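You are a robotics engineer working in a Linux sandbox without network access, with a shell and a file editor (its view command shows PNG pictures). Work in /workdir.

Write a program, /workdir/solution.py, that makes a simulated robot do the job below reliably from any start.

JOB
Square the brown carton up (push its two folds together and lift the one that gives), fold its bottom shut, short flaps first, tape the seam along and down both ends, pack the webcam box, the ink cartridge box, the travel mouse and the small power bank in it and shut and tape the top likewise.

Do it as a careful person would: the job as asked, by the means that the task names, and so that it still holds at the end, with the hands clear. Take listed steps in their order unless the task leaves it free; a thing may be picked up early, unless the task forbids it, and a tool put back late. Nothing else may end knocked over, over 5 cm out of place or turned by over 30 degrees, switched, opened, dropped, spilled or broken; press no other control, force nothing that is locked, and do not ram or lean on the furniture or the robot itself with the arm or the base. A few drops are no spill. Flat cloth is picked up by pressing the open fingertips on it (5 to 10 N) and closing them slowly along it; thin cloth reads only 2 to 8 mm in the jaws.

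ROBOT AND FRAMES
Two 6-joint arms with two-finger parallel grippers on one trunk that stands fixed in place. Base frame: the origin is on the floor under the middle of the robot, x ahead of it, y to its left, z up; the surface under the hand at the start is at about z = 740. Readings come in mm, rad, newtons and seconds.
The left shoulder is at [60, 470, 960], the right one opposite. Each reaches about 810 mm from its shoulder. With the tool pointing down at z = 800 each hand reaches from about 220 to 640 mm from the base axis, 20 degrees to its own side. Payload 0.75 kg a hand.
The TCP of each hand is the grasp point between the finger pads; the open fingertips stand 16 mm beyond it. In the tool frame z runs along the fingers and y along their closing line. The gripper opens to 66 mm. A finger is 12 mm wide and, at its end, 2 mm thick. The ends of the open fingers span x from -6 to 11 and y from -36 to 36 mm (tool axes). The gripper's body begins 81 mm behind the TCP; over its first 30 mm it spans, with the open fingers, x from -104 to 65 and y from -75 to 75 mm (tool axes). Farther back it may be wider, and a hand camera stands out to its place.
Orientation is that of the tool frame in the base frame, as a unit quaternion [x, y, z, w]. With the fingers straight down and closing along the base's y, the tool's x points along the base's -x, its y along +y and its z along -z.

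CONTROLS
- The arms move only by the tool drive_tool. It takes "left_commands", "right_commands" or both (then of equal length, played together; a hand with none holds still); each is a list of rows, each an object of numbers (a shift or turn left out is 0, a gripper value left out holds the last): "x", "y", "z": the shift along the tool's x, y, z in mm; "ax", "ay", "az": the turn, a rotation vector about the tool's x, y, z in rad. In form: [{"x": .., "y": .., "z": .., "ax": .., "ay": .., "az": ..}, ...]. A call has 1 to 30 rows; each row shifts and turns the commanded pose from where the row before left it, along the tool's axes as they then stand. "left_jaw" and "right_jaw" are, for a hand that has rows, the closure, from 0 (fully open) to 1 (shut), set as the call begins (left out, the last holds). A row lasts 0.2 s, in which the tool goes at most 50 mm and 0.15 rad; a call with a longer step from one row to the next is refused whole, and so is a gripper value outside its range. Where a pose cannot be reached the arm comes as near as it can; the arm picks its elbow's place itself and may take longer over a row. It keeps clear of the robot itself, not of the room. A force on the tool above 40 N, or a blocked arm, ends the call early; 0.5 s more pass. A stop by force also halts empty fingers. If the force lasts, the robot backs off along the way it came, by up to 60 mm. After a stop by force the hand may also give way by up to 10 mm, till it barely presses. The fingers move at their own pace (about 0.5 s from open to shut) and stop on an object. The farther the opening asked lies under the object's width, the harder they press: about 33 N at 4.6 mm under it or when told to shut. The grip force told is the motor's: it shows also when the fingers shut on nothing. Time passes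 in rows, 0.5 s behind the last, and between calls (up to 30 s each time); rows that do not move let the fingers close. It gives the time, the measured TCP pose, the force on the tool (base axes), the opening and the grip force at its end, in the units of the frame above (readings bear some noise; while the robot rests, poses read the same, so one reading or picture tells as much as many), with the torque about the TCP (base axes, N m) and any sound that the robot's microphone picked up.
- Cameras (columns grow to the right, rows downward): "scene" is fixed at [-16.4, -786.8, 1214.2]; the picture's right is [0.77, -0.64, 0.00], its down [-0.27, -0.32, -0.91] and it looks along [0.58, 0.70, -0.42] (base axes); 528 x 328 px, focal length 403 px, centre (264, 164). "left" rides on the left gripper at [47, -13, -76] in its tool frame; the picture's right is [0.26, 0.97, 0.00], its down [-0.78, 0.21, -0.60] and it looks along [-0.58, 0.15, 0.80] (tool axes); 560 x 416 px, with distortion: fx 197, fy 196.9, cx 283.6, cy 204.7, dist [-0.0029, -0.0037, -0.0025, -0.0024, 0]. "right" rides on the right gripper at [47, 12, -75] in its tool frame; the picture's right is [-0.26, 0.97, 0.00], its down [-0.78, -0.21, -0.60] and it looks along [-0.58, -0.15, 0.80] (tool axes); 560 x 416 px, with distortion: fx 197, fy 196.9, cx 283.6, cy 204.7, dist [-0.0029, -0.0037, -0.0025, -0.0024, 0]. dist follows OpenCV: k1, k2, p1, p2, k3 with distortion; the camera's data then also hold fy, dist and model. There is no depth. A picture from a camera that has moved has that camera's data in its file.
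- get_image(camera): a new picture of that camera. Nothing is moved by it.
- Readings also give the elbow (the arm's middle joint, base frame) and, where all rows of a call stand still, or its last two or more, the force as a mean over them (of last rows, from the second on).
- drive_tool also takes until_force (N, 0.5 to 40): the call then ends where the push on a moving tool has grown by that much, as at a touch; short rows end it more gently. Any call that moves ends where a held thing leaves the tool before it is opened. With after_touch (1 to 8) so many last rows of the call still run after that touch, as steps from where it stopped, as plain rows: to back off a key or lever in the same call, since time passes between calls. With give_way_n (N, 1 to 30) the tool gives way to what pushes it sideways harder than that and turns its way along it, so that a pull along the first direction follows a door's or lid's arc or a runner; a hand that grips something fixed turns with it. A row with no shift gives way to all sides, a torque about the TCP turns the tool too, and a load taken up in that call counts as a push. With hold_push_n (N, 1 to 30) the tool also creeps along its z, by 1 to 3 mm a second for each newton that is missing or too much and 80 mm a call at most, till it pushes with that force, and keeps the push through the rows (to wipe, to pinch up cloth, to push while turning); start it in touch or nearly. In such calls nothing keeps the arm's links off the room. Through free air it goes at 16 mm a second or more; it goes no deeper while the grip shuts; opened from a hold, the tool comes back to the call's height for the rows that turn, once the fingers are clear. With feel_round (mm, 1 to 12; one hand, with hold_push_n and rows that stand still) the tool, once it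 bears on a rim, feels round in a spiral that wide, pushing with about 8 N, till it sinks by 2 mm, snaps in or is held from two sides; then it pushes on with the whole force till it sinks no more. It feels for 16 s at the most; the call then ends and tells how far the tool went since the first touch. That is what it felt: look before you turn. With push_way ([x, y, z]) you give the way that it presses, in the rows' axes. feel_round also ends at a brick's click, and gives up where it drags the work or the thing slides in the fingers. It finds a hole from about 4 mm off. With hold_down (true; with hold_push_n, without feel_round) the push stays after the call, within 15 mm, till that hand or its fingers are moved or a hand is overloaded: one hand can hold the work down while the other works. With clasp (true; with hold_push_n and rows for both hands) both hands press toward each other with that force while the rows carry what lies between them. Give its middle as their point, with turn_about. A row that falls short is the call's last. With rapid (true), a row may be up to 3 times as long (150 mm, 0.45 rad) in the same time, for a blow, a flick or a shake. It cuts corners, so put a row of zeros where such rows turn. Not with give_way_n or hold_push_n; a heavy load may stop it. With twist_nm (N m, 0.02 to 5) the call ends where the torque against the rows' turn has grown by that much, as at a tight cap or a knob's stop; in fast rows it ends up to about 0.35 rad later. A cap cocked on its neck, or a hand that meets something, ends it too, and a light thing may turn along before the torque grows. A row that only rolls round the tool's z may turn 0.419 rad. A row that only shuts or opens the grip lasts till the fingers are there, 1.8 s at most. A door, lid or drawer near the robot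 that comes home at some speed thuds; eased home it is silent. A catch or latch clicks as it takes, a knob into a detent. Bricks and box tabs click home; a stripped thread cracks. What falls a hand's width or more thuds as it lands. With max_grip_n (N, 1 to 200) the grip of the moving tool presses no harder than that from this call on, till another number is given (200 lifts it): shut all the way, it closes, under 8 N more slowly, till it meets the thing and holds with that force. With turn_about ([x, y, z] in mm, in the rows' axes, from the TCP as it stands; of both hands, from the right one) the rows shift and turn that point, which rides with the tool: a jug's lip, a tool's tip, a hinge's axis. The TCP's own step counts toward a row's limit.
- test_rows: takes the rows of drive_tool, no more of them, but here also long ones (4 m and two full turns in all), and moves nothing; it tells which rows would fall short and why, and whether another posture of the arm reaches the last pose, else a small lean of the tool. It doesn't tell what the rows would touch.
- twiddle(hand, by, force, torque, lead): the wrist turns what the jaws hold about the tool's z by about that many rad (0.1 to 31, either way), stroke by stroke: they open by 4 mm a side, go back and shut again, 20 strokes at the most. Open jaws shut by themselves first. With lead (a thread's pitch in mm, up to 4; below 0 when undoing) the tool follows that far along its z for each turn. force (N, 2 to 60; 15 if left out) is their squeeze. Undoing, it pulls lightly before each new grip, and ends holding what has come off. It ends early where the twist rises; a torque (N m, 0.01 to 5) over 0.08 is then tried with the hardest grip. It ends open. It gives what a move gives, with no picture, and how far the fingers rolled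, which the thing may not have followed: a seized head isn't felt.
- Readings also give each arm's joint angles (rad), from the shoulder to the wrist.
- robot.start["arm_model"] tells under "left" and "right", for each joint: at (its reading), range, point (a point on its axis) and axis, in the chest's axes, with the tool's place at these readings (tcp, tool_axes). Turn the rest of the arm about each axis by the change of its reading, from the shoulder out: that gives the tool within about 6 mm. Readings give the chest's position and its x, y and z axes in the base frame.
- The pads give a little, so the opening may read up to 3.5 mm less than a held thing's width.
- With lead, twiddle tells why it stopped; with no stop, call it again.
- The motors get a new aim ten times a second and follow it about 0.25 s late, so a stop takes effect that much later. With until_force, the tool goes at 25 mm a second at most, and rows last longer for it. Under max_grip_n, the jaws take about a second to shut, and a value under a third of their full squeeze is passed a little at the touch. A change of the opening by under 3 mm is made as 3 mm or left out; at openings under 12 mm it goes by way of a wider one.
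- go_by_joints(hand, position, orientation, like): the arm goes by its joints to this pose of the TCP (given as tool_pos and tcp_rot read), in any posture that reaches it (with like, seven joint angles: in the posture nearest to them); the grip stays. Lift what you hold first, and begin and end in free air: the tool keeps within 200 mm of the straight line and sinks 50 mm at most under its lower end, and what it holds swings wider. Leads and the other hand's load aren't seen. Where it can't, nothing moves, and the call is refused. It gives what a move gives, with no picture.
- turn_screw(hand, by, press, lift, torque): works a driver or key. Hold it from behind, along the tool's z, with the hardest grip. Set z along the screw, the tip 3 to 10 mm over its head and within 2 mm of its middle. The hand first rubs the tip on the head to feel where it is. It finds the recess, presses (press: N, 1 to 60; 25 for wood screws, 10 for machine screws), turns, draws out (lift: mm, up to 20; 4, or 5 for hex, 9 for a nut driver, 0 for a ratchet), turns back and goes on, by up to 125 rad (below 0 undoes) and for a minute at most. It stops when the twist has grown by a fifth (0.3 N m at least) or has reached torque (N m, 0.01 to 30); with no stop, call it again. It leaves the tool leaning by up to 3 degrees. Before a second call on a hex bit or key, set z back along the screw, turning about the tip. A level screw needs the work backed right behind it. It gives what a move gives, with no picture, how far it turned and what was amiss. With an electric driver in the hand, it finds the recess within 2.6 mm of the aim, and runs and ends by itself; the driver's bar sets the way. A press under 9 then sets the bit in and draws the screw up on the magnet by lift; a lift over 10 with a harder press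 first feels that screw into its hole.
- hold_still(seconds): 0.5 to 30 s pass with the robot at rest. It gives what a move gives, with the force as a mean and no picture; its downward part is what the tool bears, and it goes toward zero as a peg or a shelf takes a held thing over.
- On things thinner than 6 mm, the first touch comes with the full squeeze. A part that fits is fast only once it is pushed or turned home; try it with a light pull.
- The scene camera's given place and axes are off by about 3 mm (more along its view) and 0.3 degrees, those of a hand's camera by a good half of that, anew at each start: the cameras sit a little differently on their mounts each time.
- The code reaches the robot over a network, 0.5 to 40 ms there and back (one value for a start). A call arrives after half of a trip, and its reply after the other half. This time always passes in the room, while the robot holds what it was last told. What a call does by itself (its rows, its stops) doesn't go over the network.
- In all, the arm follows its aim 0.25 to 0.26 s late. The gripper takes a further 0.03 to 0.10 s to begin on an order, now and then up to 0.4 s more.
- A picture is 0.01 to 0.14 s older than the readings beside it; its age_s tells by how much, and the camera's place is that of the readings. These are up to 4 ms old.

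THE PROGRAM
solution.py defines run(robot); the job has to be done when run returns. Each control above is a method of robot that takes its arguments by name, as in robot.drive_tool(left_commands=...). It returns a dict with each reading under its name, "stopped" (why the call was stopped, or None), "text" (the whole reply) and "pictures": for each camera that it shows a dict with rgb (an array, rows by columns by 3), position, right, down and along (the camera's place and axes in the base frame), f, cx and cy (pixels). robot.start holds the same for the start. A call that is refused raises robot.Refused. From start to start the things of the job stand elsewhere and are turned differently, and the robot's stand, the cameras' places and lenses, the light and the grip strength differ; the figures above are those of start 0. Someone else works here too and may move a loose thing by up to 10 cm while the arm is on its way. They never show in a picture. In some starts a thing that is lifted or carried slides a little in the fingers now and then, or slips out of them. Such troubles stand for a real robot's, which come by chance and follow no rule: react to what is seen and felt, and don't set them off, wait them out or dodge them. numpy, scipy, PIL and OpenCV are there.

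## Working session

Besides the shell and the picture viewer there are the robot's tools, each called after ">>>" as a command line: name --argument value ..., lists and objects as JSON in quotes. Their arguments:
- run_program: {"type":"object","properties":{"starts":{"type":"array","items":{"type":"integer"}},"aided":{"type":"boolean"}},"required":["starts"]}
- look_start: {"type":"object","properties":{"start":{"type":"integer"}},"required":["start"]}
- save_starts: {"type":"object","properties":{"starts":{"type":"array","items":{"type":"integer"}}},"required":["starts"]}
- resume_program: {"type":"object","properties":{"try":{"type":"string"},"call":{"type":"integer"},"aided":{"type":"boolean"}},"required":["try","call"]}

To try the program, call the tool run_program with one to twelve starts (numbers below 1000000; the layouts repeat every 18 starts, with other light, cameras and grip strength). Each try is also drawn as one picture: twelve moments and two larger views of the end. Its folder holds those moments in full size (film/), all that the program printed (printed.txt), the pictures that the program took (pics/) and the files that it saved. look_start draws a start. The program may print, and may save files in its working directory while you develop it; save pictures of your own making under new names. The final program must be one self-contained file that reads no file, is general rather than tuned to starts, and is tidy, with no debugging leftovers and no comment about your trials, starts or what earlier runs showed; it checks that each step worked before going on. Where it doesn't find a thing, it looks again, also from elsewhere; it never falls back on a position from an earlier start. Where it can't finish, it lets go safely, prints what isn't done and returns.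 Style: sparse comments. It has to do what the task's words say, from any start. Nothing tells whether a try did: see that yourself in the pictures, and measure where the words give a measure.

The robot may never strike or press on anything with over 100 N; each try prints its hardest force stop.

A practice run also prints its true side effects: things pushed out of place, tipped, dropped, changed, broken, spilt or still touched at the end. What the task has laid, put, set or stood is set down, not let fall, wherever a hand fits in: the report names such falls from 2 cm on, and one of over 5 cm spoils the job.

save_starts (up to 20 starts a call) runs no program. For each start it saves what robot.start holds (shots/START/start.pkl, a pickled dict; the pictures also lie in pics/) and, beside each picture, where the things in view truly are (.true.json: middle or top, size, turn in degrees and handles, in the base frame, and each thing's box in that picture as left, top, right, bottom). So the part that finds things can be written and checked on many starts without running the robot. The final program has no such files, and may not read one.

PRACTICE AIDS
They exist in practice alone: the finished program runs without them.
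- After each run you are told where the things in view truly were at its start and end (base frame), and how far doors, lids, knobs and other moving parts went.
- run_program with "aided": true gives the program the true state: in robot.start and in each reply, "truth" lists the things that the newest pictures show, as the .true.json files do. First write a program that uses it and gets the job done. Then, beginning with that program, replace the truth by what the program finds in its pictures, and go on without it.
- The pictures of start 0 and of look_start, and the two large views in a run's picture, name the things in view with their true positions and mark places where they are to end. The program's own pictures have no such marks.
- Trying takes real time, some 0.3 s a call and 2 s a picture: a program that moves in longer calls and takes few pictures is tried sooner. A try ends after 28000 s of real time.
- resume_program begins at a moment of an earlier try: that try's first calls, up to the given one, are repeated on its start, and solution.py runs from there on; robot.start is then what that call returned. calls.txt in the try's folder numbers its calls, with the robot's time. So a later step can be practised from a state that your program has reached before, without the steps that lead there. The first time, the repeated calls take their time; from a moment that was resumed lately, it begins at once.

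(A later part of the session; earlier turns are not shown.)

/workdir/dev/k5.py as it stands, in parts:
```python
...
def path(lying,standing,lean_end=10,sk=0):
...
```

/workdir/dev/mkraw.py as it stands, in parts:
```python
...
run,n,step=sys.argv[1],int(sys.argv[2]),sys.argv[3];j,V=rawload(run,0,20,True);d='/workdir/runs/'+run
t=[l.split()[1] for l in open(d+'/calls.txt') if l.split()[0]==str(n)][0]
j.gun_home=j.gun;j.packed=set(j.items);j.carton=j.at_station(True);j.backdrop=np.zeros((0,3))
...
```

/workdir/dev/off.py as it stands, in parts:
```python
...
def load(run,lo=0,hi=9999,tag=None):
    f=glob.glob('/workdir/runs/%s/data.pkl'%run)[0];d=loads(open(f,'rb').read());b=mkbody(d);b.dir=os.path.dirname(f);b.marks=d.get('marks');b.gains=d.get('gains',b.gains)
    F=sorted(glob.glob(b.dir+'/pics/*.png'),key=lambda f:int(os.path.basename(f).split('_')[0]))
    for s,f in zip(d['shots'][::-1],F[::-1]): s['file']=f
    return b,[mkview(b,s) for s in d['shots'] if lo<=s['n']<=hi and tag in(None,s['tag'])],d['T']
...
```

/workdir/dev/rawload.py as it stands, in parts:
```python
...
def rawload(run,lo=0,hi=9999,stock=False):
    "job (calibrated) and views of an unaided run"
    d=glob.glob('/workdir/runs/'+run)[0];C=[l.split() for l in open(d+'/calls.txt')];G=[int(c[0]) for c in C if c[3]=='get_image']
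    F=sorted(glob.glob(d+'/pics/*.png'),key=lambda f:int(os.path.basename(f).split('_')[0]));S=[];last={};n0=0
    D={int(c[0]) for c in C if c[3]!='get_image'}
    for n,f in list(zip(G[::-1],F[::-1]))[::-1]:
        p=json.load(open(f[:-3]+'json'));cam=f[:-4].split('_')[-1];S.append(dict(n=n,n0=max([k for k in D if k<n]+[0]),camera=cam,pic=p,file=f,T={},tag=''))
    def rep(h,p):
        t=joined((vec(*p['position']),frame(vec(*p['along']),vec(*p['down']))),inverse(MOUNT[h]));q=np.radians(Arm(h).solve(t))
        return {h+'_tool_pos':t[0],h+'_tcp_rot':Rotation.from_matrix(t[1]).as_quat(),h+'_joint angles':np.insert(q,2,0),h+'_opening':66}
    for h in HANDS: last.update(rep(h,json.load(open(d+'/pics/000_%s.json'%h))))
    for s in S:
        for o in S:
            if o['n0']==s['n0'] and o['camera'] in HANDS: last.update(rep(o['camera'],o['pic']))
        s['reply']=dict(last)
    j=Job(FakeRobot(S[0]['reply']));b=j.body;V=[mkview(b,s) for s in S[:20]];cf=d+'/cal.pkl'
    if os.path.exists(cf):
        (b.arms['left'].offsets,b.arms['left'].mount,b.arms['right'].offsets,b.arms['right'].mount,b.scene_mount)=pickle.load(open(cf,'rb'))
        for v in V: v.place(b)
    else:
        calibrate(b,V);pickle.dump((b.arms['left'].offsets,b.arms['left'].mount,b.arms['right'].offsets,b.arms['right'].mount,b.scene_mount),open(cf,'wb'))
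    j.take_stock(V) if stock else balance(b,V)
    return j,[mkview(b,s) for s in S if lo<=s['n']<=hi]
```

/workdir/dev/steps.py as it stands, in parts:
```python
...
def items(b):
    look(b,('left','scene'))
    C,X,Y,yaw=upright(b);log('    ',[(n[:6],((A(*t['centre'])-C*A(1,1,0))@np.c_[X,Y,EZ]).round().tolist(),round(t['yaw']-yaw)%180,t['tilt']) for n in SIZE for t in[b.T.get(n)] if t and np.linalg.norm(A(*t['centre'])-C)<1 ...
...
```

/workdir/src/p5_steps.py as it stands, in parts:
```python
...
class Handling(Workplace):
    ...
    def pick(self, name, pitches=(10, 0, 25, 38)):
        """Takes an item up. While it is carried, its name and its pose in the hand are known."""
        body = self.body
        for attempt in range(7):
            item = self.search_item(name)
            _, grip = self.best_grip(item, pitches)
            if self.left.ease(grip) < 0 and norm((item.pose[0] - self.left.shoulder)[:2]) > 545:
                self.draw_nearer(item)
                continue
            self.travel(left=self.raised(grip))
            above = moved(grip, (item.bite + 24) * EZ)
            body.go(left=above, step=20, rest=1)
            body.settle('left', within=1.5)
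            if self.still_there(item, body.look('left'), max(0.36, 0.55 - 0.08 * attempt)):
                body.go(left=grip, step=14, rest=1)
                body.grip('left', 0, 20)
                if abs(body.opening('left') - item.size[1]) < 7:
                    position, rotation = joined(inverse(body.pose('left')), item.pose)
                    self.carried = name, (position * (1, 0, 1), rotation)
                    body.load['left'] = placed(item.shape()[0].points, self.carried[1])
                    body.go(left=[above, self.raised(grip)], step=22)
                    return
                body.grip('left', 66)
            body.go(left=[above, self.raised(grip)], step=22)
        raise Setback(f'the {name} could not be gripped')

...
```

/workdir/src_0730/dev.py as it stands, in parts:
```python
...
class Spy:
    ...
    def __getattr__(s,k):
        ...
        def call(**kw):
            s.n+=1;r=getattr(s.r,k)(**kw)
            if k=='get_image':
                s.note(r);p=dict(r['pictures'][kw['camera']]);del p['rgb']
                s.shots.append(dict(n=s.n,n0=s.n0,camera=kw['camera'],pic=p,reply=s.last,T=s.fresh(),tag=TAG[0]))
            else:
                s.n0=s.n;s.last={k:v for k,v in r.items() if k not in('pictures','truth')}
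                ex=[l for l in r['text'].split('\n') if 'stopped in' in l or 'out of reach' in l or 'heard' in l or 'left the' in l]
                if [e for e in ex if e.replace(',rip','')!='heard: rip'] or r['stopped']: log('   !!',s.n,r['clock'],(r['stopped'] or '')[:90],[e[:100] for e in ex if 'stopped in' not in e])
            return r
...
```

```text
truly, at the start (base frame, mm): webcam box middle [571.0, 35.0, 765.0], turned 45.0 degrees; brown carton inside top [387.0, -213.0, 818.0], turned -89.0 degrees; ink cartridge box middle [605.0, 148.0, 764.0], turned -34.0 degrees; travel mouse middle [428.0, -31.0, 756.0], turned 2.0 degrees; small power bank middle [442.0, 138.0, 751.0], turned -98.0 degrees; brown carton back bottom flap middle [346.0, -363.0, 751.0], turned to 0.0 degrees (shut 90.0, open 0.0); brown carton front bottom flap middle [343.0, -213.0, 742.0], turned to 0.0 degrees (shut 90.0, open 0.0); brown carton left bottom flap middle [346.0, -178.0, 748.0], turned to 0.0 degrees (shut 90.0, open 0.0); brown carton back wall middle [435.0, -361.0, 751.0], turned to 178.0 degrees (shut 90.0, open 0.0); brown carton right bottom flap middle [351.0, -398.0, 744.0], turned to -0.0 degrees (shut 90.0, open 0.0); brown carton left wall middle [431.0, -176.0, 748.0], turned to 2.0 degrees (shut 90.0, open 0.0); brown carton right wall middle [436.0, -397.0, 744.0], turned to 2.0 degrees (shut 90.0, open 0.0); folded red t-shirt middle [470.0, 520.0, 771.0], turned -89.0 degrees; brown carton back top flap middle [524.0, -359.0, 751.0], turned to 0.0 degrees (shut 90.0, open 0.0); brown carton front top flap middle [520.0, -210.0, 742.0], turned to 0.0 degrees (shut 90.0, open 0.0); brown carton left top flap middle [516.0, -175.0, 748.0], turned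 to 0.0 degrees (shut 90.0, open 0.0)
truly, at the end (base frame, mm): brown carton middle [411.0, 12.0, 792.0], turned -27.0 degrees; blue tape gun middle [490.0, -559.0, 769.0], turned -2.0 degrees; brown carton left top flap middle [311.0, -23.0, 839.0], turned to 90.0 degrees (shut 90.0, open 0.0); brown carton left wall middle [277.0, -6.0, 792.0], turned to 89.4 degrees (shut 90.0, open 0.0); brown carton front top flap middle [393.0, -22.0, 843.0], turned to 90.3 degrees (shut 90.0, open 0.0); brown carton back top flap middle [359.0, -92.0, 843.0], turned to 90.2 degrees (shut 90.0, open 0.0); black power plug middle [517.0, -809.0, 746.0], turned -90.0 degrees; black power lead middle [422.0, -840.0, 743.0]; black power plug middle [517.0, -871.0, 746.0], turned -90.0 degrees; brown carton back wall middle [342.0, -126.0, 792.0], turned to 90.6 degrees (shut 90.0, open 0.0)
truly, parts that move: brown carton back bottom flap turns from 90 (shut) to 0 (open) degrees: 0 at the start, -10.8 to 90.4 on the way, 90 at the end; brown carton front bottom flap turns from 90 (shut) to 0 (open) degrees: 0 at the start, -0.7 to 90.4 on the way, 90 at the end; brown carton left bottom flap turns from 90 (shut) to 0 (open) degrees: 0 at the start, 0 to 149.6 on the way, 89.7 at the end; brown carton back wall turns from 90 (shut) to 0 (open) degrees: 178 at the start, 45 to 178 on the way, 90.6 at the end; brown carton right bottom flap turns from 90 (shut) to 0 (open) degrees: -0 at the start, -0 to 153 on the way, 89.7 at the end; brown carton left wall turns from 90 (shut) to 0 (open) degrees: 2 at the start, 2 to 135 on the way, 89.4 at the end; brown carton right wall turns from 90 (shut) to 0 (open) degrees: 2 at the start, 2 to 135 on the way, 89.4 at the end; brown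 carton back top flap turns from 90 (shut) to 0 (open) degrees: 0 at the start, -12.8 to 90.3 on the way, 90.2 at the end
The job is done.

start 127: the program ran to its end; ended at 1040 s after 695 calls; force stops 0; side effects: none; picture: runs/098_start127/film.png
truly, at the start (base frame, mm): webcam box middle [617.0, 78.0, 765.0], turned 76.0 degrees; brown carton inside top [384.0, -241.0, 818.0], turned -55.0 degrees; ink cartridge box middle [528.0, 145.0, 764.0], turned 119.0 degrees; travel mouse middle [489.0, 10.0, 756.0], turned -97.0 degrees; small power bank middle [328.0, 130.0, 751.0], turned 38.0 degrees; folded red t-shirt middle [470.0, 520.0, 771.0], turned -89.0 degrees; brown carton left bottom flap middle [331.0, -235.0, 748.0], turned to 0.0 degrees (shut 90.0, open 0.0); folded cream t-shirt middle [473.0, 525.0, 750.0], turned -91.0 degrees; brown carton left wall middle [401.0, -187.0, 748.0], turned to 2.0 degrees (shut 90.0, open 0.0); brown carton front bottom flap middle [347.0, -266.0, 742.0], turned to 0.0 degrees (shut 90.0, open 0.0); brown carton left top flap middle [470.0, -139.0, 748.0], turned to 0.0 degrees (shut 90.0, open 0.0); brown carton front top flap middle [494.0, -165.0, 742.0], turned to 0.0 degrees (shut 90.0, open 0.0); brown carton back bottom flap middle [433.0, -390.0, 751.0], turned to 0.0 degrees (shut 90.0, open 0.0); brown carton back wall middle [506.0, -339.0, 751.0], turned to 178.0 degrees (shut 90.0, open 0.0); brown carton right bottom flap middle [456.0, -416.0, 744.0], turned to -0.0 degrees (shut 90.0, open 0.0); brown carton back top flap middle [579.0, -289.0, 751.0], turned to 0.0 degrees (shut 90.0, open 0.0)
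truly, at the end (base frame, mm): brown carton middle [390.0, 10.0, 792.0], turned -28.0 degrees; blue tape gun middle [521.0, -613.0, 769.0], turned 14.0 degrees; brown carton left top flap middle [291.0, -24.0, 839.0], turned to 90.1 degrees (shut 90.0, open 0.0); brown carton left wall middle [257.0, -7.0, 792.0], turned to 88.4 degrees (shut 90.0, open 0.0); brown carton front top flap middle [372.0, -24.0, 843.0], turned to 90.3 degrees (shut 90.0, open 0.0); black power plug middle [517.0, -809.0, 746.0], turned -90.0 degrees; brown carton back top flap middle [339.0, -94.0, 843.0], turned to 90.3 degrees (shut 90.0, open 0.0); black power lead middle [423.0, -840.0, 743.0]; black power plug middle [517.0, -871.0, 746.0], turned -90.0 degrees; brown carton back wall middle [321.0, -128.0, 792.0], turned to 91.6 degrees (shut 90.0, open 0.0); yellow network plug middle [519.0, -939.0, 746.0], turned -90.0 degrees; brown carton right wall middle [454.0, -112.0, 792.0], turned to 88.4 degrees (shut 90.0, open 0.0); yellow network lead middle [388.0, -970.0, 743.0]
truly, parts that move: brown carton left bottom flap turns from 90 (shut) to 0 (open) degrees: 0 at the start, 0 to 149.4 on the way, 89.7 at the end; brown carton left wall turns from 90 (shut) to 0 (open) degrees: 2 at the start, 2 to 135 on the way, 88.4 at the end; brown carton front bottom flap turns from 90 (shut) to 0 (open) degrees: 0 at the start, -3.8 to 90.4 on the way, 90.1 at the end; brown carton left top flap turns from 90 (shut) to 0 (open) degrees: 0 at the start, 0 to 151.4 on the way, 90.1 at the end; brown carton front top flap turns from 90 (shut) to 0 (open) degrees: 0 at the start, -2.4 to 90.4 on the way, 90.3 at the end; brown carton back bottom flap turns from 90 (shut) to 0 (open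) degrees: 0 at the start, -10.8 to 90.4 on the way, 90.1 at the end; brown carton back wall turns from 90 (shut) to 0 (open) degrees: 178 at the start, 45 to 178 on the way, 91.6 at the end; brown carton right bottom flap turns from 90 (shut) to 0 (open) degrees: -0 at the start, -0.1 to 151.7 on the way, 89.7 at the end
The job is done.

start 128: the program ran to its end; ended at 991 s after 683 calls; force stops 0; side effects: none; picture: runs/098_start128/film.png
truly, at the start (base frame, mm): webcam box middle [545.0, 74.0, 765.0], turned -62.0 degrees; brown carton inside top [436.0, -98.0, 818.0], turned -105.0 degrees; ink cartridge box middle [310.0, -6.0, 764.0], turned -108.0 degrees; travel mouse middle [412.0, 89.0, 756.0], turned -114.0 degrees; small power bank middle [632.0, 205.0, 751.0], turned 37.0 degrees; brown carton back bottom flap middle [354.0, -231.0, 751.0], turned to 0.0 degrees (shut 90.0, open 0.0); brown carton right bottom flap middle [348.0, -265.0, 744.0], turned to -0.0 degrees (shut 90.0, open 0.0); brown carton front bottom flap middle [394.0, -86.0, 742.0], turned to 0.0 degrees (shut 90.0, open 0.0); brown carton back wall middle [440.0, -254.0, 751.0], turned to 178.0 degrees (shut 90.0, open 0.0); brown carton left bottom flap middle [407.0, -53.0, 748.0], turned to 0.0 degrees (shut 90.0, open 0.0); brown carton right wall middle [430.0, -288.0, 744.0], turned to 2.0 degrees (shut 90.0, open 0.0); brown carton left wall middle [489.0, -76.0, 748.0], turned to 2.0 degrees (shut 90.0, open 0.0); brown carton back top flap middle [525.0, -278.0, 751.0], turned to 0.0 degrees (shut 90.0, open 0.0); brown carton right top flap middle [512.0, -311.0, 744.0], turned to -0.0 degrees (shut 90.0, open 0.0); brown carton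 front top flap middle [565.0, -133.0, 742.0], turned to 0.0 degrees (shut 90.0, open 0.0); brown carton left top flap middle [571.0, -98.0, 748.0], turned to 0.0 degrees (shut 90.0, open 0.0)
truly, at the end (base frame, mm): brown carton middle [396.0, 14.0, 792.0], turned -28.0 degrees; blue tape gun middle [489.0, -557.0, 769.0], turned 17.0 degrees; brown carton left top flap middle [297.0, -19.0, 839.0], turned to 90.0 degrees (shut 90.0, open 0.0); brown carton left wall middle [263.0, -1.0, 792.0], turned to 88.8 degrees (shut 90.0, open 0.0); brown carton front top flap middle [378.0, -20.0, 843.0], turned to 90.3 degrees (shut 90.0, open 0.0); black power plug middle [517.0, -759.0, 746.0], turned -90.0 degrees; black power lead middle [422.0, -790.0, 743.0]; brown carton back top flap middle [344.0, -89.0, 843.0], turned to 90.3 degrees (shut 90.0, open 0.0); black power plug middle [517.0, -821.0, 746.0], turned -90.0 degrees; brown carton right top flap middle [426.0, -90.0, 839.0], turned to 90.0 degrees (shut 90.0, open 0.0); brown carton back wall middle [326.0, -123.0, 792.0], turned to 91.2 degrees (shut 90.0, open 0.0); yellow network plug middle [518.0, -889.0, 746.0], turned -90.0 degrees; yellow network lead middle [387.0, -920.0, 743.0]
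truly, parts that move: brown carton back bottom flap turns from 90 (shut) to 0 (open) degrees: 0 at the start, -11.5 to 90.4 on the way, 90.1 at the end; brown carton right bottom flap turns from 90 (shut) to 0 (open) degrees: -0 at the start, -0 to 153 on the way, 89.7 at the end; brown carton front bottom flap turns from 90 (shut) to 0 (open) degrees: 0 at the start, -5.7 to 90.4 on the way, 90 at the end; brown carton back wall turns from 90 (shut) to 0 (open) degrees: 178 at the start, 45 to 178 on the way, 91.2 at the end; brown carton left bottom flap turns from 90 (shut) to 0 (open) degrees: 0 at the start, 0 to 151.4 on the way, 89.7 at the end; brown carton right wall turns from 90 (shut) to 0 (open) degrees: 2 at the start, 2 to 135 on the way, 88.8 at the end; brown carton left wall turns from 90 (shut) to 0 (open) degrees: 2 at the start, 2 to 135 on the way, 88.8 at the end; brown carton back top flap turns from 90 (shut) to 0 (open) degrees: 0 at the start, -12.4 to 90.4 on the way, 90.3 at the end
The job is done.

start 129: the program ran to its end; ended at 1176 s after 795 calls; force stops 0; side effects: none; picture: runs/098_start129/film.png
truly, at the start (base frame, mm): webcam box middle [380.0, -76.0, 765.0], turned 39.0 degrees; brown carton inside top [402.0, -325.0, 818.0], turned -68.0 degrees; ink cartridge box middle [496.0, 39.0, 764.0], turned 60.0 degrees; travel mouse middle [546.0, -101.0, 756.0], turned -38.0 degrees; small power bank middle [367.0, 50.0, 751.0], turned -72.0 degrees; folded red t-shirt middle [520.0, 420.0, 771.0], turned -89.0 degrees; folded cream t-shirt middle [523.0, 424.0, 750.0], turned -91.0 degrees; brown carton front bottom flap middle [361.0, -342.0, 742.0], turned to 0.0 degrees (shut 90.0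, open 0.0); brown carton back bottom flap middle [416.0, -481.0, 751.0], turned to 0.0 degrees (shut 90.0, open 0.0); brown carton left bottom flap middle [351.0, -308.0, 748.0], turned to 0.0 degrees (shut 90.0, open 0.0); brown carton right bottom flap middle [433.0, -512.0, 744.0], turned to -0.0 degrees (shut 90.0, open 0.0); brown carton left wall middle [430.0, -276.0, 748.0], turned to 2.0 degrees (shut 90.0, open 0.0); brown carton back wall middle [499.0, -448.0, 751.0], turned to 178.0 degrees (shut 90.0, open 0.0); brown carton right wall middle [512.0, -481.0, 744.0], turned to 2.0 degrees (shut 90.0, open 0.0); brown carton left top flap middle [509.0, -245.0, 748.0], turned to 0.0 degrees (shut 90.0, open 0.0); brown carton front top flap middle [526.0, -276.0, 742.0], turned to 0.0 degrees (shut 90.0, open 0.0)
truly, at the end (base frame, mm): brown carton middle [414.0, 11.0, 792.0], turned -28.0 degrees; blue tape gun middle [512.0, -731.0, 769.0], turned 28.0 degrees; brown carton left top flap middle [315.0, -22.0, 839.0], turned to 90.0 degrees (shut 90.0, open 0.0); brown carton left wall middle [281.0, -4.0, 792.0], turned to 88.4 degrees (shut 90.0, open 0.0); brown carton front top flap middle [396.0, -22.0, 843.0], turned to 90.3 degrees (shut 90.0, open 0.0); black power plug middle [567.0, -909.0, 746.0], turned -90.0 degrees; black power lead middle [472.0, -940.0, 743.0]; brown carton back top flap middle [363.0, -92.0, 843.0], turned to 90.2 degrees (shut 90.0, open 0.0); black power plug middle [567.0, -971.0, 746.0], turned -90.0 degrees; brown carton back wall middle [345.0, -126.0, 792.0], turned to 91.6 degrees (shut 90.0, open 0.0); yellow network plug middle [568.0, -1039.0, 746.0], turned -90.0 degrees; yellow network lead middle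 [437.0, -1070.0, 743.0]; brown carton back bottom flap middle [363.0, -92.0, 742.0], turned to 90.0 degrees (shut 90.0, open 0.0); power backup switch middle [706.0, -1055.0, 811.0], turned to -11.0 degrees (shut -11.0, open 11.0)
truly, parts that move: brown carton front bottom flap turns from 90 (shut) to 0 (open) degrees: 0 at the start, -3.1 to 90.3 on the way, 90 at the end; brown carton back bottom flap turns from 90 (shut) to 0 (open) degrees: 0 at the start, -10.6 to 90.3 on the way, 90 at the end; brown carton left bottom flap turns from 90 (shut) to 0 (open) degrees: 0 at the start, 0 to 148.8 on the way, 89.7 at the end; brown carton right bottom flap turns from 90 (shut) to 0 (open) degrees: -0 at the start, -0 to 150.9 on the way, 89.7 at the end; brown carton left wall turns from 90 (shut) to 0 (open) degrees: 2 at the start, 2 to 135 on the way, 88.4 at the end; brown carton back wall turns from 90 (shut) to 0 (open) degrees: 178 at the start, 45 to 178 on the way, 91.6 at the end; brown carton right wall turns from 90 (shut) to 0 (open) degrees: 2 at the start, 2 to 135 on the way, 88.4 at the end; brown carton left top flap turns from 90 (shut) to 0 (open) degrees: 0 at the start, 0 to 144.1 on the way, 90 at the end
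Setback: stopped in row 5 (left hand): the held thing left the tool; the commanded pose is now the measured one
The job is done.

start 130: the program ran to its end; ended at 1094 s after 764 calls; force stops 0; side effects: none; picture: runs/098_start130/film.png
truly, at the start (base frame, mm): brown carton middle [410.0, -169.0, 742.0], turned -103.0 degrees; webcam box middle [596.0, 143.0, 765.0], turned 161.0 degrees; brown carton inside top [366.0, -159.0, 818.0], turned -103.0 degrees; ink cartridge box middle [443.0, 174.0, 764.0], turned 15.0 degrees; travel mouse middle [478.0, 58.0, 756.0], turned 117.0 degrees; small power bank middle [306.0, 55.0, 751.0], turned -76.0 degrees; brown carton back wall middle [377.0, -315.0, 751.0], turned to 178.0 degrees (shut 90.0, open 0.0); brown carton back top flap middle [464.0, -335.0, 751.0], turned to 0.0 degrees (shut 90.0, open 0.0); brown carton back bottom flap middle [290.0, -295.0, 751.0], turned to 0.0 degrees (shut 90.0, open 0.0); brown carton left wall middle [418.0, -134.0, 748.0], turned to 2.0 degrees (shut 90.0, open 0.0); brown carton front top flap middle [497.0, -188.0, 742.0], turned to 0.0 degrees (shut 90.0, open 0.0); brown carton front bottom flap middle [323.0, -149.0, 742.0], turned to 0.0 degrees (shut 90.0, open 0.0); brown carton left top flap middle [501.0, -153.0, 748.0], turned to 0.0 degrees (shut 90.0, open 0.0); brown carton left bottom flap middle [335.0, -116.0, 748.0], turned to 0.0 degrees (shut 90.0, open 0.0); blue tape gun middle [457.0, -543.0, 769.0], turned -10.0 degrees; leaflet middle [756.0, -180.0, 873.0], turned -108.0 degrees
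truly, at the end (base frame, mm): brown carton middle [397.0, 14.0, 792.0], turned -28.0 degrees; blue tape gun middle [460.0, -547.0, 769.0], turned -1.0 degrees; brown carton left top flap middle [299.0, -20.0, 839.0], turned to 90.0 degrees (shut 90.0, open 0.0); brown carton left wall middle [265.0, -3.0, 792.0], turned to 88.0 degrees (shut 90.0, open 0.0); brown carton front top flap middle [379.0, -20.0, 843.0], turned to 90.3 degrees (shut 90.0, open 0.0); brown carton back top flap middle [348.0, -90.0, 843.0], turned to 90.2 degrees (shut 90.0, open 0.0); black power plug middle [517.0, -759.0, 746.0], turned -90.0 degrees; black power lead middle [422.0, -790.0, 743.0]; black power plug middle [517.0, -821.0, 746.0], turned -90.0 degrees; brown carton back wall middle [330.0, -124.0, 792.0], turned to 92.0 degrees (shut 90.0, open 0.0); yellow network plug middle [518.0, -889.0, 746.0], turned -90.0 degrees
truly, parts that move: brown carton back wall turns from 90 (shut) to 0 (open) degrees: 178 at the start, 45 to 178 on the way, 92 at the end; brown carton back top flap turns from 90 (shut) to 0 (open) degrees: 0 at the start, -12.9 to 90.4 on the way, 90.2 at the end; brown carton back bottom flap turns from 90 (shut) to 0 (open) degrees: 0 at the start, -11.7 to 90.4 on the way, 90 at the end; brown carton left wall turns from 90 (shut) to 0 (open) degrees: 2 at the start, 2 to 135 on the way, 88 at the end; brown carton front top flap turns from 90 (shut) to 0 (open) degrees: 0 at the start, -0.1 to 90.4 on the way, 90.3 at the end; brown carton front bottom flap turns from 90 (shut) to 0 (open) degrees: 0 at the start, -3.5 to 90.4 on the way, 90.1 at the end; brown carton left top flap turns from 90 (shut) to 0 (open) degrees: 0 at the start, 0 to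 148.4 on the way, 90 at the end; brown carton left bottom flap turns from 90 (shut) to 0 (open) degrees: 0 at the start, 0 to 150.9 on the way, 89.8 at the end
Setback: stopped in row 9 (right hand): the held thing left the tool; the commanded pose is now the measured one
Setback: stopped in row 5 (left hand): the held thing left the tool; the commanded pose is now the measured one
The job is done.

start 131: the program ran to its end; ended at 1040 s after 701 calls; force stops 0; side effects: none; picture: runs/098_start131/film.png
truly, at the start (base frame, mm): brown carton middle [429.0, -121.0, 742.0], turned -125.0 degrees; webcam box middle [457.0, 139.0, 765.0], turned -104.0 degrees; brown carton inside top [392.0, -95.0, 818.0], turned -125.0 degrees; ink cartridge box middle [392.0, 235.0, 764.0], turned -160.0 degrees; travel mouse middle [282.0, 93.0, 756.0], turned 174.0 degrees; small power bank middle [296.0, 213.0, 751.0], turned -91.0 degrees; brown carton back wall middle [342.0, -243.0, 751.0], turned to 178.0 degrees (shut 90.0, open 0.0); brown carton back bottom flap middle [270.0, -192.0, 751.0], turned to 0.0 degrees (shut 90.0, open 0.0); brown carton back top flap middle [415.0, -294.0, 751.0], turned to 0.0 degrees (shut 90.0, open 0.0); brown carton left wall middle [449.0, -92.0, 748.0], turned to 2.0 degrees (shut 90.0, open 0.0); brown carton front bottom flap middle [356.0, -69.0, 742.0], turned to 0.0 degrees (shut 90.0, open 0.0); brown carton right bottom flap middle [253.0, -223.0, 744.0], turned to -0.0 degrees (shut 90.0, open 0.0); brown carton front top flap middle [501.0, -172.0, 742.0], turned to 0.0 degrees (shut 90.0, open 0.0); brown carton left bottom flap middle [380.0, -43.0, 748.0], turned to 0.0 degrees (shut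 90.0, open 0.0); brown carton left top flap middle [518.0, -141.0, 748.0], turned to 0.0 degrees (shut 90.0, open 0.0); leaflet middle [695.0, -103.0, 873.0], turned -104.0 degrees
truly, at the end (base frame, mm): brown carton middle [400.0, 7.0, 792.0], turned -29.0 degrees; blue tape gun middle [423.0, -494.0, 769.0], turned 25.0 degrees; brown carton left top flap middle [301.0, -25.0, 839.0], turned to 90.2 degrees (shut 90.0, open 0.0); brown carton left wall middle [267.0, -8.0, 792.0], turned to 88.2 degrees (shut 90.0, open 0.0); brown carton front top flap middle [382.0, -27.0, 843.0], turned to 90.3 degrees (shut 90.0, open 0.0); black power plug middle [467.0, -709.0, 746.0], turned -90.0 degrees; brown carton back top flap middle [349.0, -97.0, 843.0], turned to 90.3 degrees (shut 90.0, open 0.0); black power lead middle [373.0, -740.0, 743.0]; black power plug middle [467.0, -771.0, 746.0], turned -90.0 degrees; brown carton back wall middle [330.0, -130.0, 792.0], turned to 91.8 degrees (shut 90.0, open 0.0); brown carton front bottom flap middle [382.0, -27.0, 742.0], turned to 90.0 degrees (shut 90.0, open 0.0); yellow network plug middle [469.0, -839.0, 746.0], turned -90.0 degrees; brown carton right wall middle [463.0, -116.0, 792.0], turned to 88.2 degrees (shut 90.0, open 0.0)
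truly, parts that move: brown carton back wall turns from 90 (shut) to 0 (open) degrees: 178 at the start, 45 to 178 on the way, 91.8 at the end; brown carton back bottom flap turns from 90 (shut) to 0 (open) degrees: 0 at the start, -12.7 to 90.4 on the way, 90.1 at the end; brown carton back top flap turns from 90 (shut) to 0 (open) degrees: 0 at the start, -12.8 to 90.3 on the way, 90.3 at the end; brown carton left wall turns from 90 (shut) to 0 (open) degrees: 2 at the start, 2 to 135 on the way, 88.2 at the end; brown carton front bottom flap turns from 90 (shut) to 0 (open) degrees: 0 at the start, -2.4 to 90.4 on the way, 90 at the end; brown carton right bottom flap turns from 90 (shut) to 0 (open) degrees: -0 at the start, -0 to 152.4 on the way, 89.7 at the end; brown carton front top flap turns from 90 (shut) to 0 (open) degrees: 0 at the start, -1.7 to 90.4 on the way, 90.3 at the end; brown carton left bottom flap turns from 90 (shut) to 0 (open) degrees: 0 at the start, 0 to 150.8 on the way, 89.7 at the end
Setback: the long flaps are not held down
The job is done.
```

```bash
cd /workdir; cat > dev/proof.py <<'E'
"proof.py RUN first last : bottom tape (2 views), contents, top tape (2 views) of unaided runs"
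import sys,glob,os,json,cv2,numpy as np
def crop(f,P,half,size=250):
    p=json.load(open(f[:-3]+'json'));d=np.array(P)-p['position'];z=d@p['along'];u=p['cx']+p['f']*(d@p['right'])/z;v=p['cy']+p['f']*(d@p['down'])/z
    r=half*p['f']/z;s=size/(2*r);return cv2.warpAffine(cv2.imread(f),np.array([[s,0,size/2-s*u],[0,s,size/2-s*v]]),(size,size),flags=cv2.INTER_CUBIC)
rows=[]
for d in sorted(glob.glob('/workdir/runs/%s_*'%sys.argv[1]),key=lambda d:int(d.split('start')[-1]))[int(sys.argv[2]):int(sys.argv[3])]:
    C=[l.split() for l in open(d+'/calls.txt')];G=[int(c[0]) for c in C if c[3]=='get_image'];F=sorted(glob.glob(d+'/pics/*.png'),key=lambda f:int(os.path.basename(f).split('_')[0]));M=dict(zip(G[::-1],F[::-1]))
    J={n:json.load(open(f[:-3]+'json')) for n,f in M.items()}
    T=[n for n in sorted(M) if 'right' in M[n] and n-1 in M and n+1 in M and n>60 and J[n]['along'][1]>.3 and J[n]['position'][0]>480 and J[n]['position'][2]<1080]
    S=[n for n in sorted(M) if 'left' in M[n] and n-1 not in M and n+1 not in M];k=S[-1]
    b=[n for n in T if n<k][-1];t=T[-1];c=(375,-60,810)
    ims=[crop(M[b-1],c,175),crop(M[b],c,195),crop(M[k],(375,-20,810),140),crop(M[t-1],c,175),crop(M[t],c,195)]
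    cv2.putText(ims[0],'%s x%d'%(d.split('start')[-1],len(T)),(4,16),0,.6,(0,255,255),1,cv2.LINE_AA);rows.append(np.hstack(ims))
cv2.imwrite('/workdir/v/%s.png'%(sys.argv[4] if len(sys.argv)>4 else 'a'),np.vstack(rows))
E
python dev/proof.py 098 0 6 a; python dev/proof.py 098 6 12 b
```

```text
Traceback (most recent call last):
  File "/workdir/dev/proof.py", line 12, in <module>
    b=[n for n in T if n<k][-1];t=T[-1];c=(375,-60,810)
      ~~~~~~~~~~~~~~~~~~~~~^^^^
IndexError: list index out of range
Traceback (most recent call last):
  File "/workdir/dev/proof.py", line 12, in <module>
    b=[n for n in T if n<k][-1];t=T[-1];c=(375,-60,810)
      ~~~~~~~~~~~~~~~~~~~~~^^^^
IndexError: list index out of range
```

View /workdir/v/a.png

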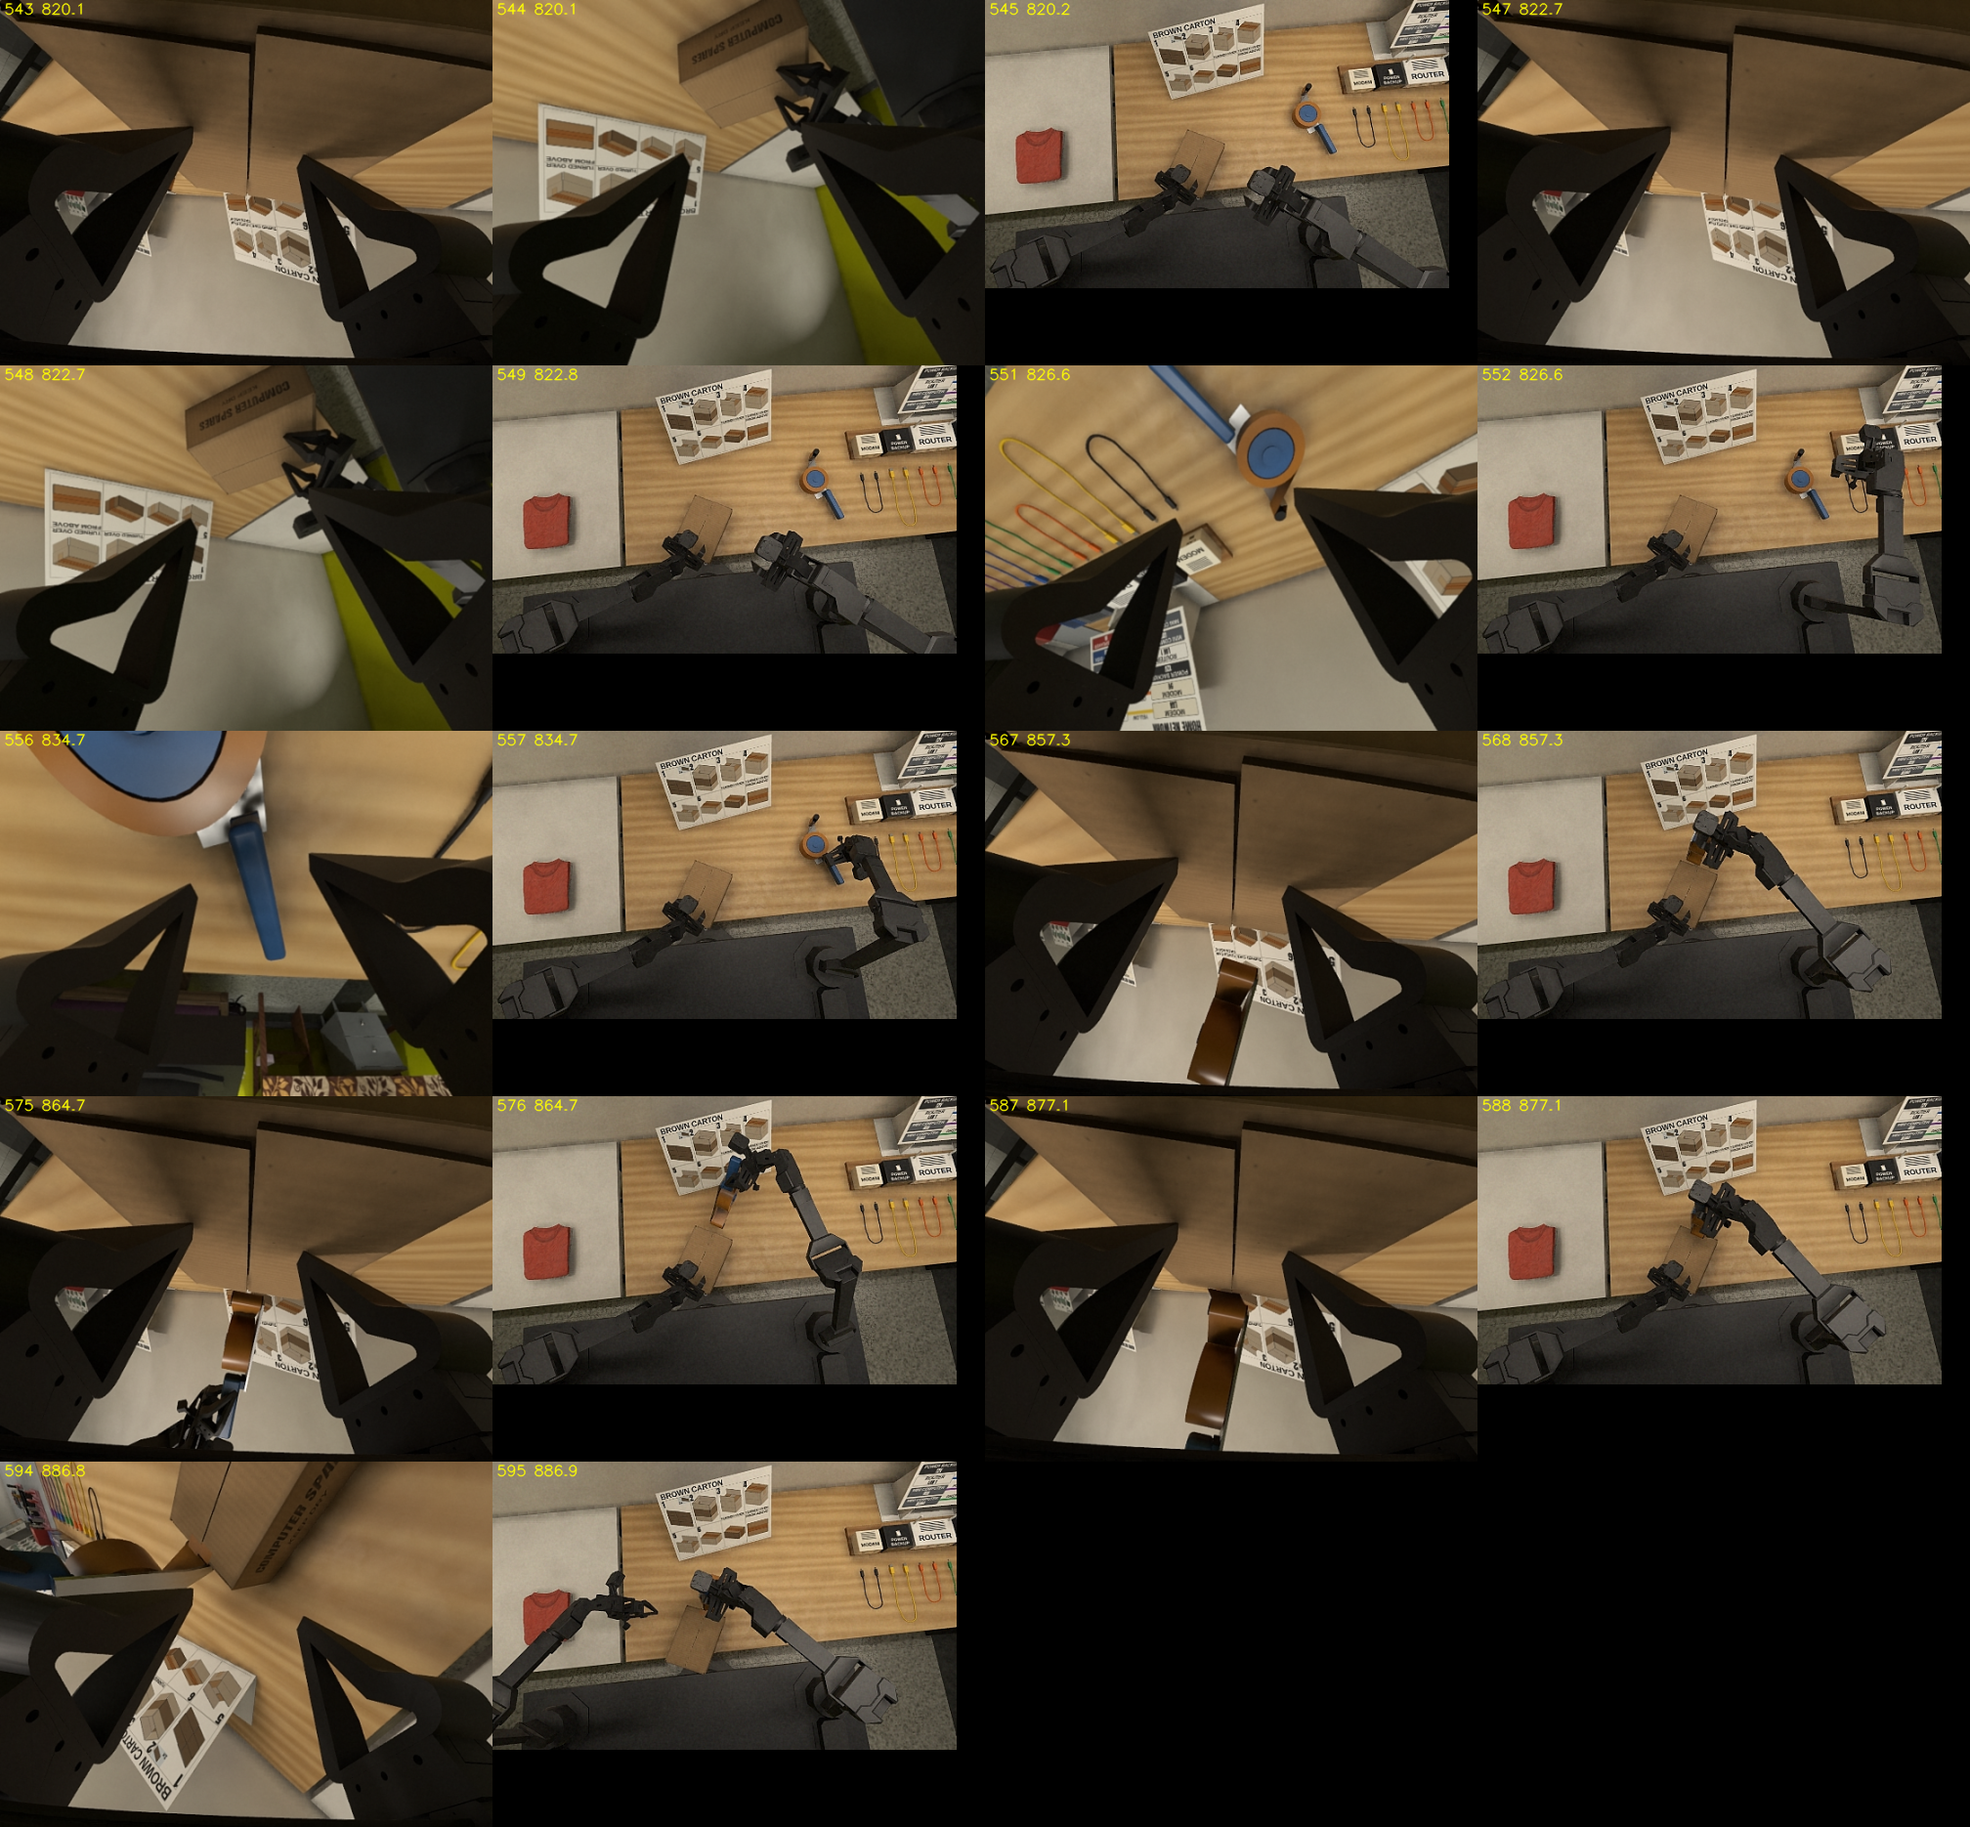

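View /workdir/v/b.png

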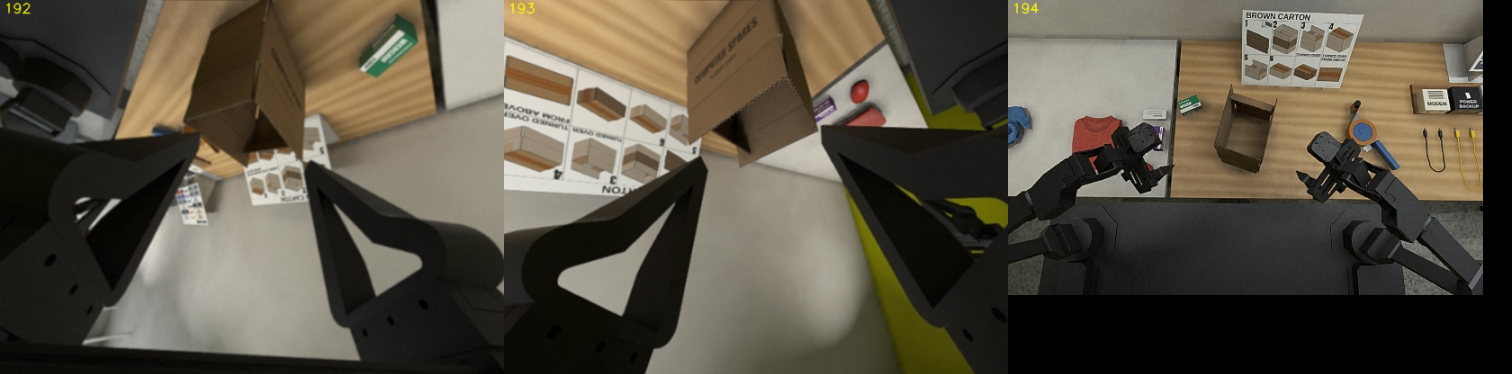

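```bash
cd /workdir; rm v/a.png v/b.png; ls runs/098_start120/pics | tail -12 | tr '\n' ' '; for f in $(ls runs/098_start120/pics/*right.json | tail -4); do python -c "
import json,sys;p=json.load(open('$f'));print('$f'[-15:],[round(x) for x in p['position']],[round(x,2) for x in p['along']])"; done
```

```text
677_scene.json 677_scene.png 679_left.json 679_left.png 680_right.json 680_right.png 681_scene.json 681_scene.png 683_right.json 683_right.png 684_scene.json 684_scene.png /583_right.json [413, -516, 897] [-0.6, 0.06, -0.8]
/676_right.json [468, -328, 993] [0.06, 0.98, -0.2]
/680_right.json [186, -296, 1118] [0.69, 0.64, -0.33]
/683_right.json [322, -498, 1092] [0.65, -0.25, -0.72]
```

```bash
cd /workdir; sed -i "s/J\[n\]\['along'\]\[1\]>.3 and J\[n\]\['position'\]\[0\]>480 and J\[n\]\['position'\]\[2\]<1080/J[n]['along'][1]>.93 and J[n]['position'][0]>420 and J[n]['position'][2]<1030/" dev/proof.py; python dev/proof.py 098 0 6 a && python dev/proof.py 098 6 12 b && ls v/a.png v/b.png
```

```text
Traceback (most recent call last):
  File "/workdir/dev/proof.py", line 12, in <module>
    b=[n for n in T if n<k][-1];t=T[-1];c=(375,-60,810)
      ~~~~~~~~~~~~~~~~~~~~~^^^^
IndexError: list index out of range
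```

```bash
cd /workdir; python - <<'E'
import glob,os,json
d='/workdir/runs/098_start120'
C=[l.split() for l in open(d+'/calls.txt')];G=[int(c[0]) for c in C if c[3]=='get_image'];F=sorted(glob.glob(d+'/pics/*.png'),key=lambda f:int(os.path.basename(f).split('_')[0]))
print(len(G),len(F));M=dict(zip(G[::-1],F[::-1]))
print([(n,os.path.basename(M[n])[:-4]) for n in sorted(M) if 'left' in M[n] and n-1 not in M and n+1 not in M])
for n in sorted(M):
    if 'right' in M[n]:
        p=json.load(open(M[n][:-3]+'json'))
        if p['along'][1]>.8: print(n,[round(x) for x in p['position']],[round(x,2) for x in p['along']])
E
```

```text
182 185
[(35, '040_left'), (39, '045_left'), (50, '059_left'), (52, '062_left'), (56, '066_left'), (67, '080_left'), (69, '083_left'), (73, '088_left'), (85, '102_left'), (362, '392_left'), (364, '394_left'), (369, '399_left'), (381, '412_left'), (387, '418_left'), (389, '420_left'), (394, '425_left'), (406, '438_left'), (412, '444_left'), (414, '446_left'), (418, '450_left'), (431, '464_left'), (437, '470_left'), (439, '472_left'), (443, '476_left'), (455, '488_left')]
22 [465, -514, 1115] [0.15, 0.94, -0.32]
103 [396, -367, 819] [-0.01, 0.92, -0.39]
114 [399, -220, 940] [0.01, 0.93, -0.36]
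315 [483, -359, 1065] [0.08, 0.98, -0.19]
641 [468, -328, 993] [0.06, 0.98, -0.2]
```

```bash
cd /workdir; sed -i "s/J\[n\]\['position'\]\[2\]<1030/J[n]['position'][2]<1150 and n>200/" dev/proof.py; python dev/proof.py 098 0 6 a && python dev/proof.py 098 6 12 b && ls v/a.png v/b.png
```

```text
v/a.png
v/b.png
```

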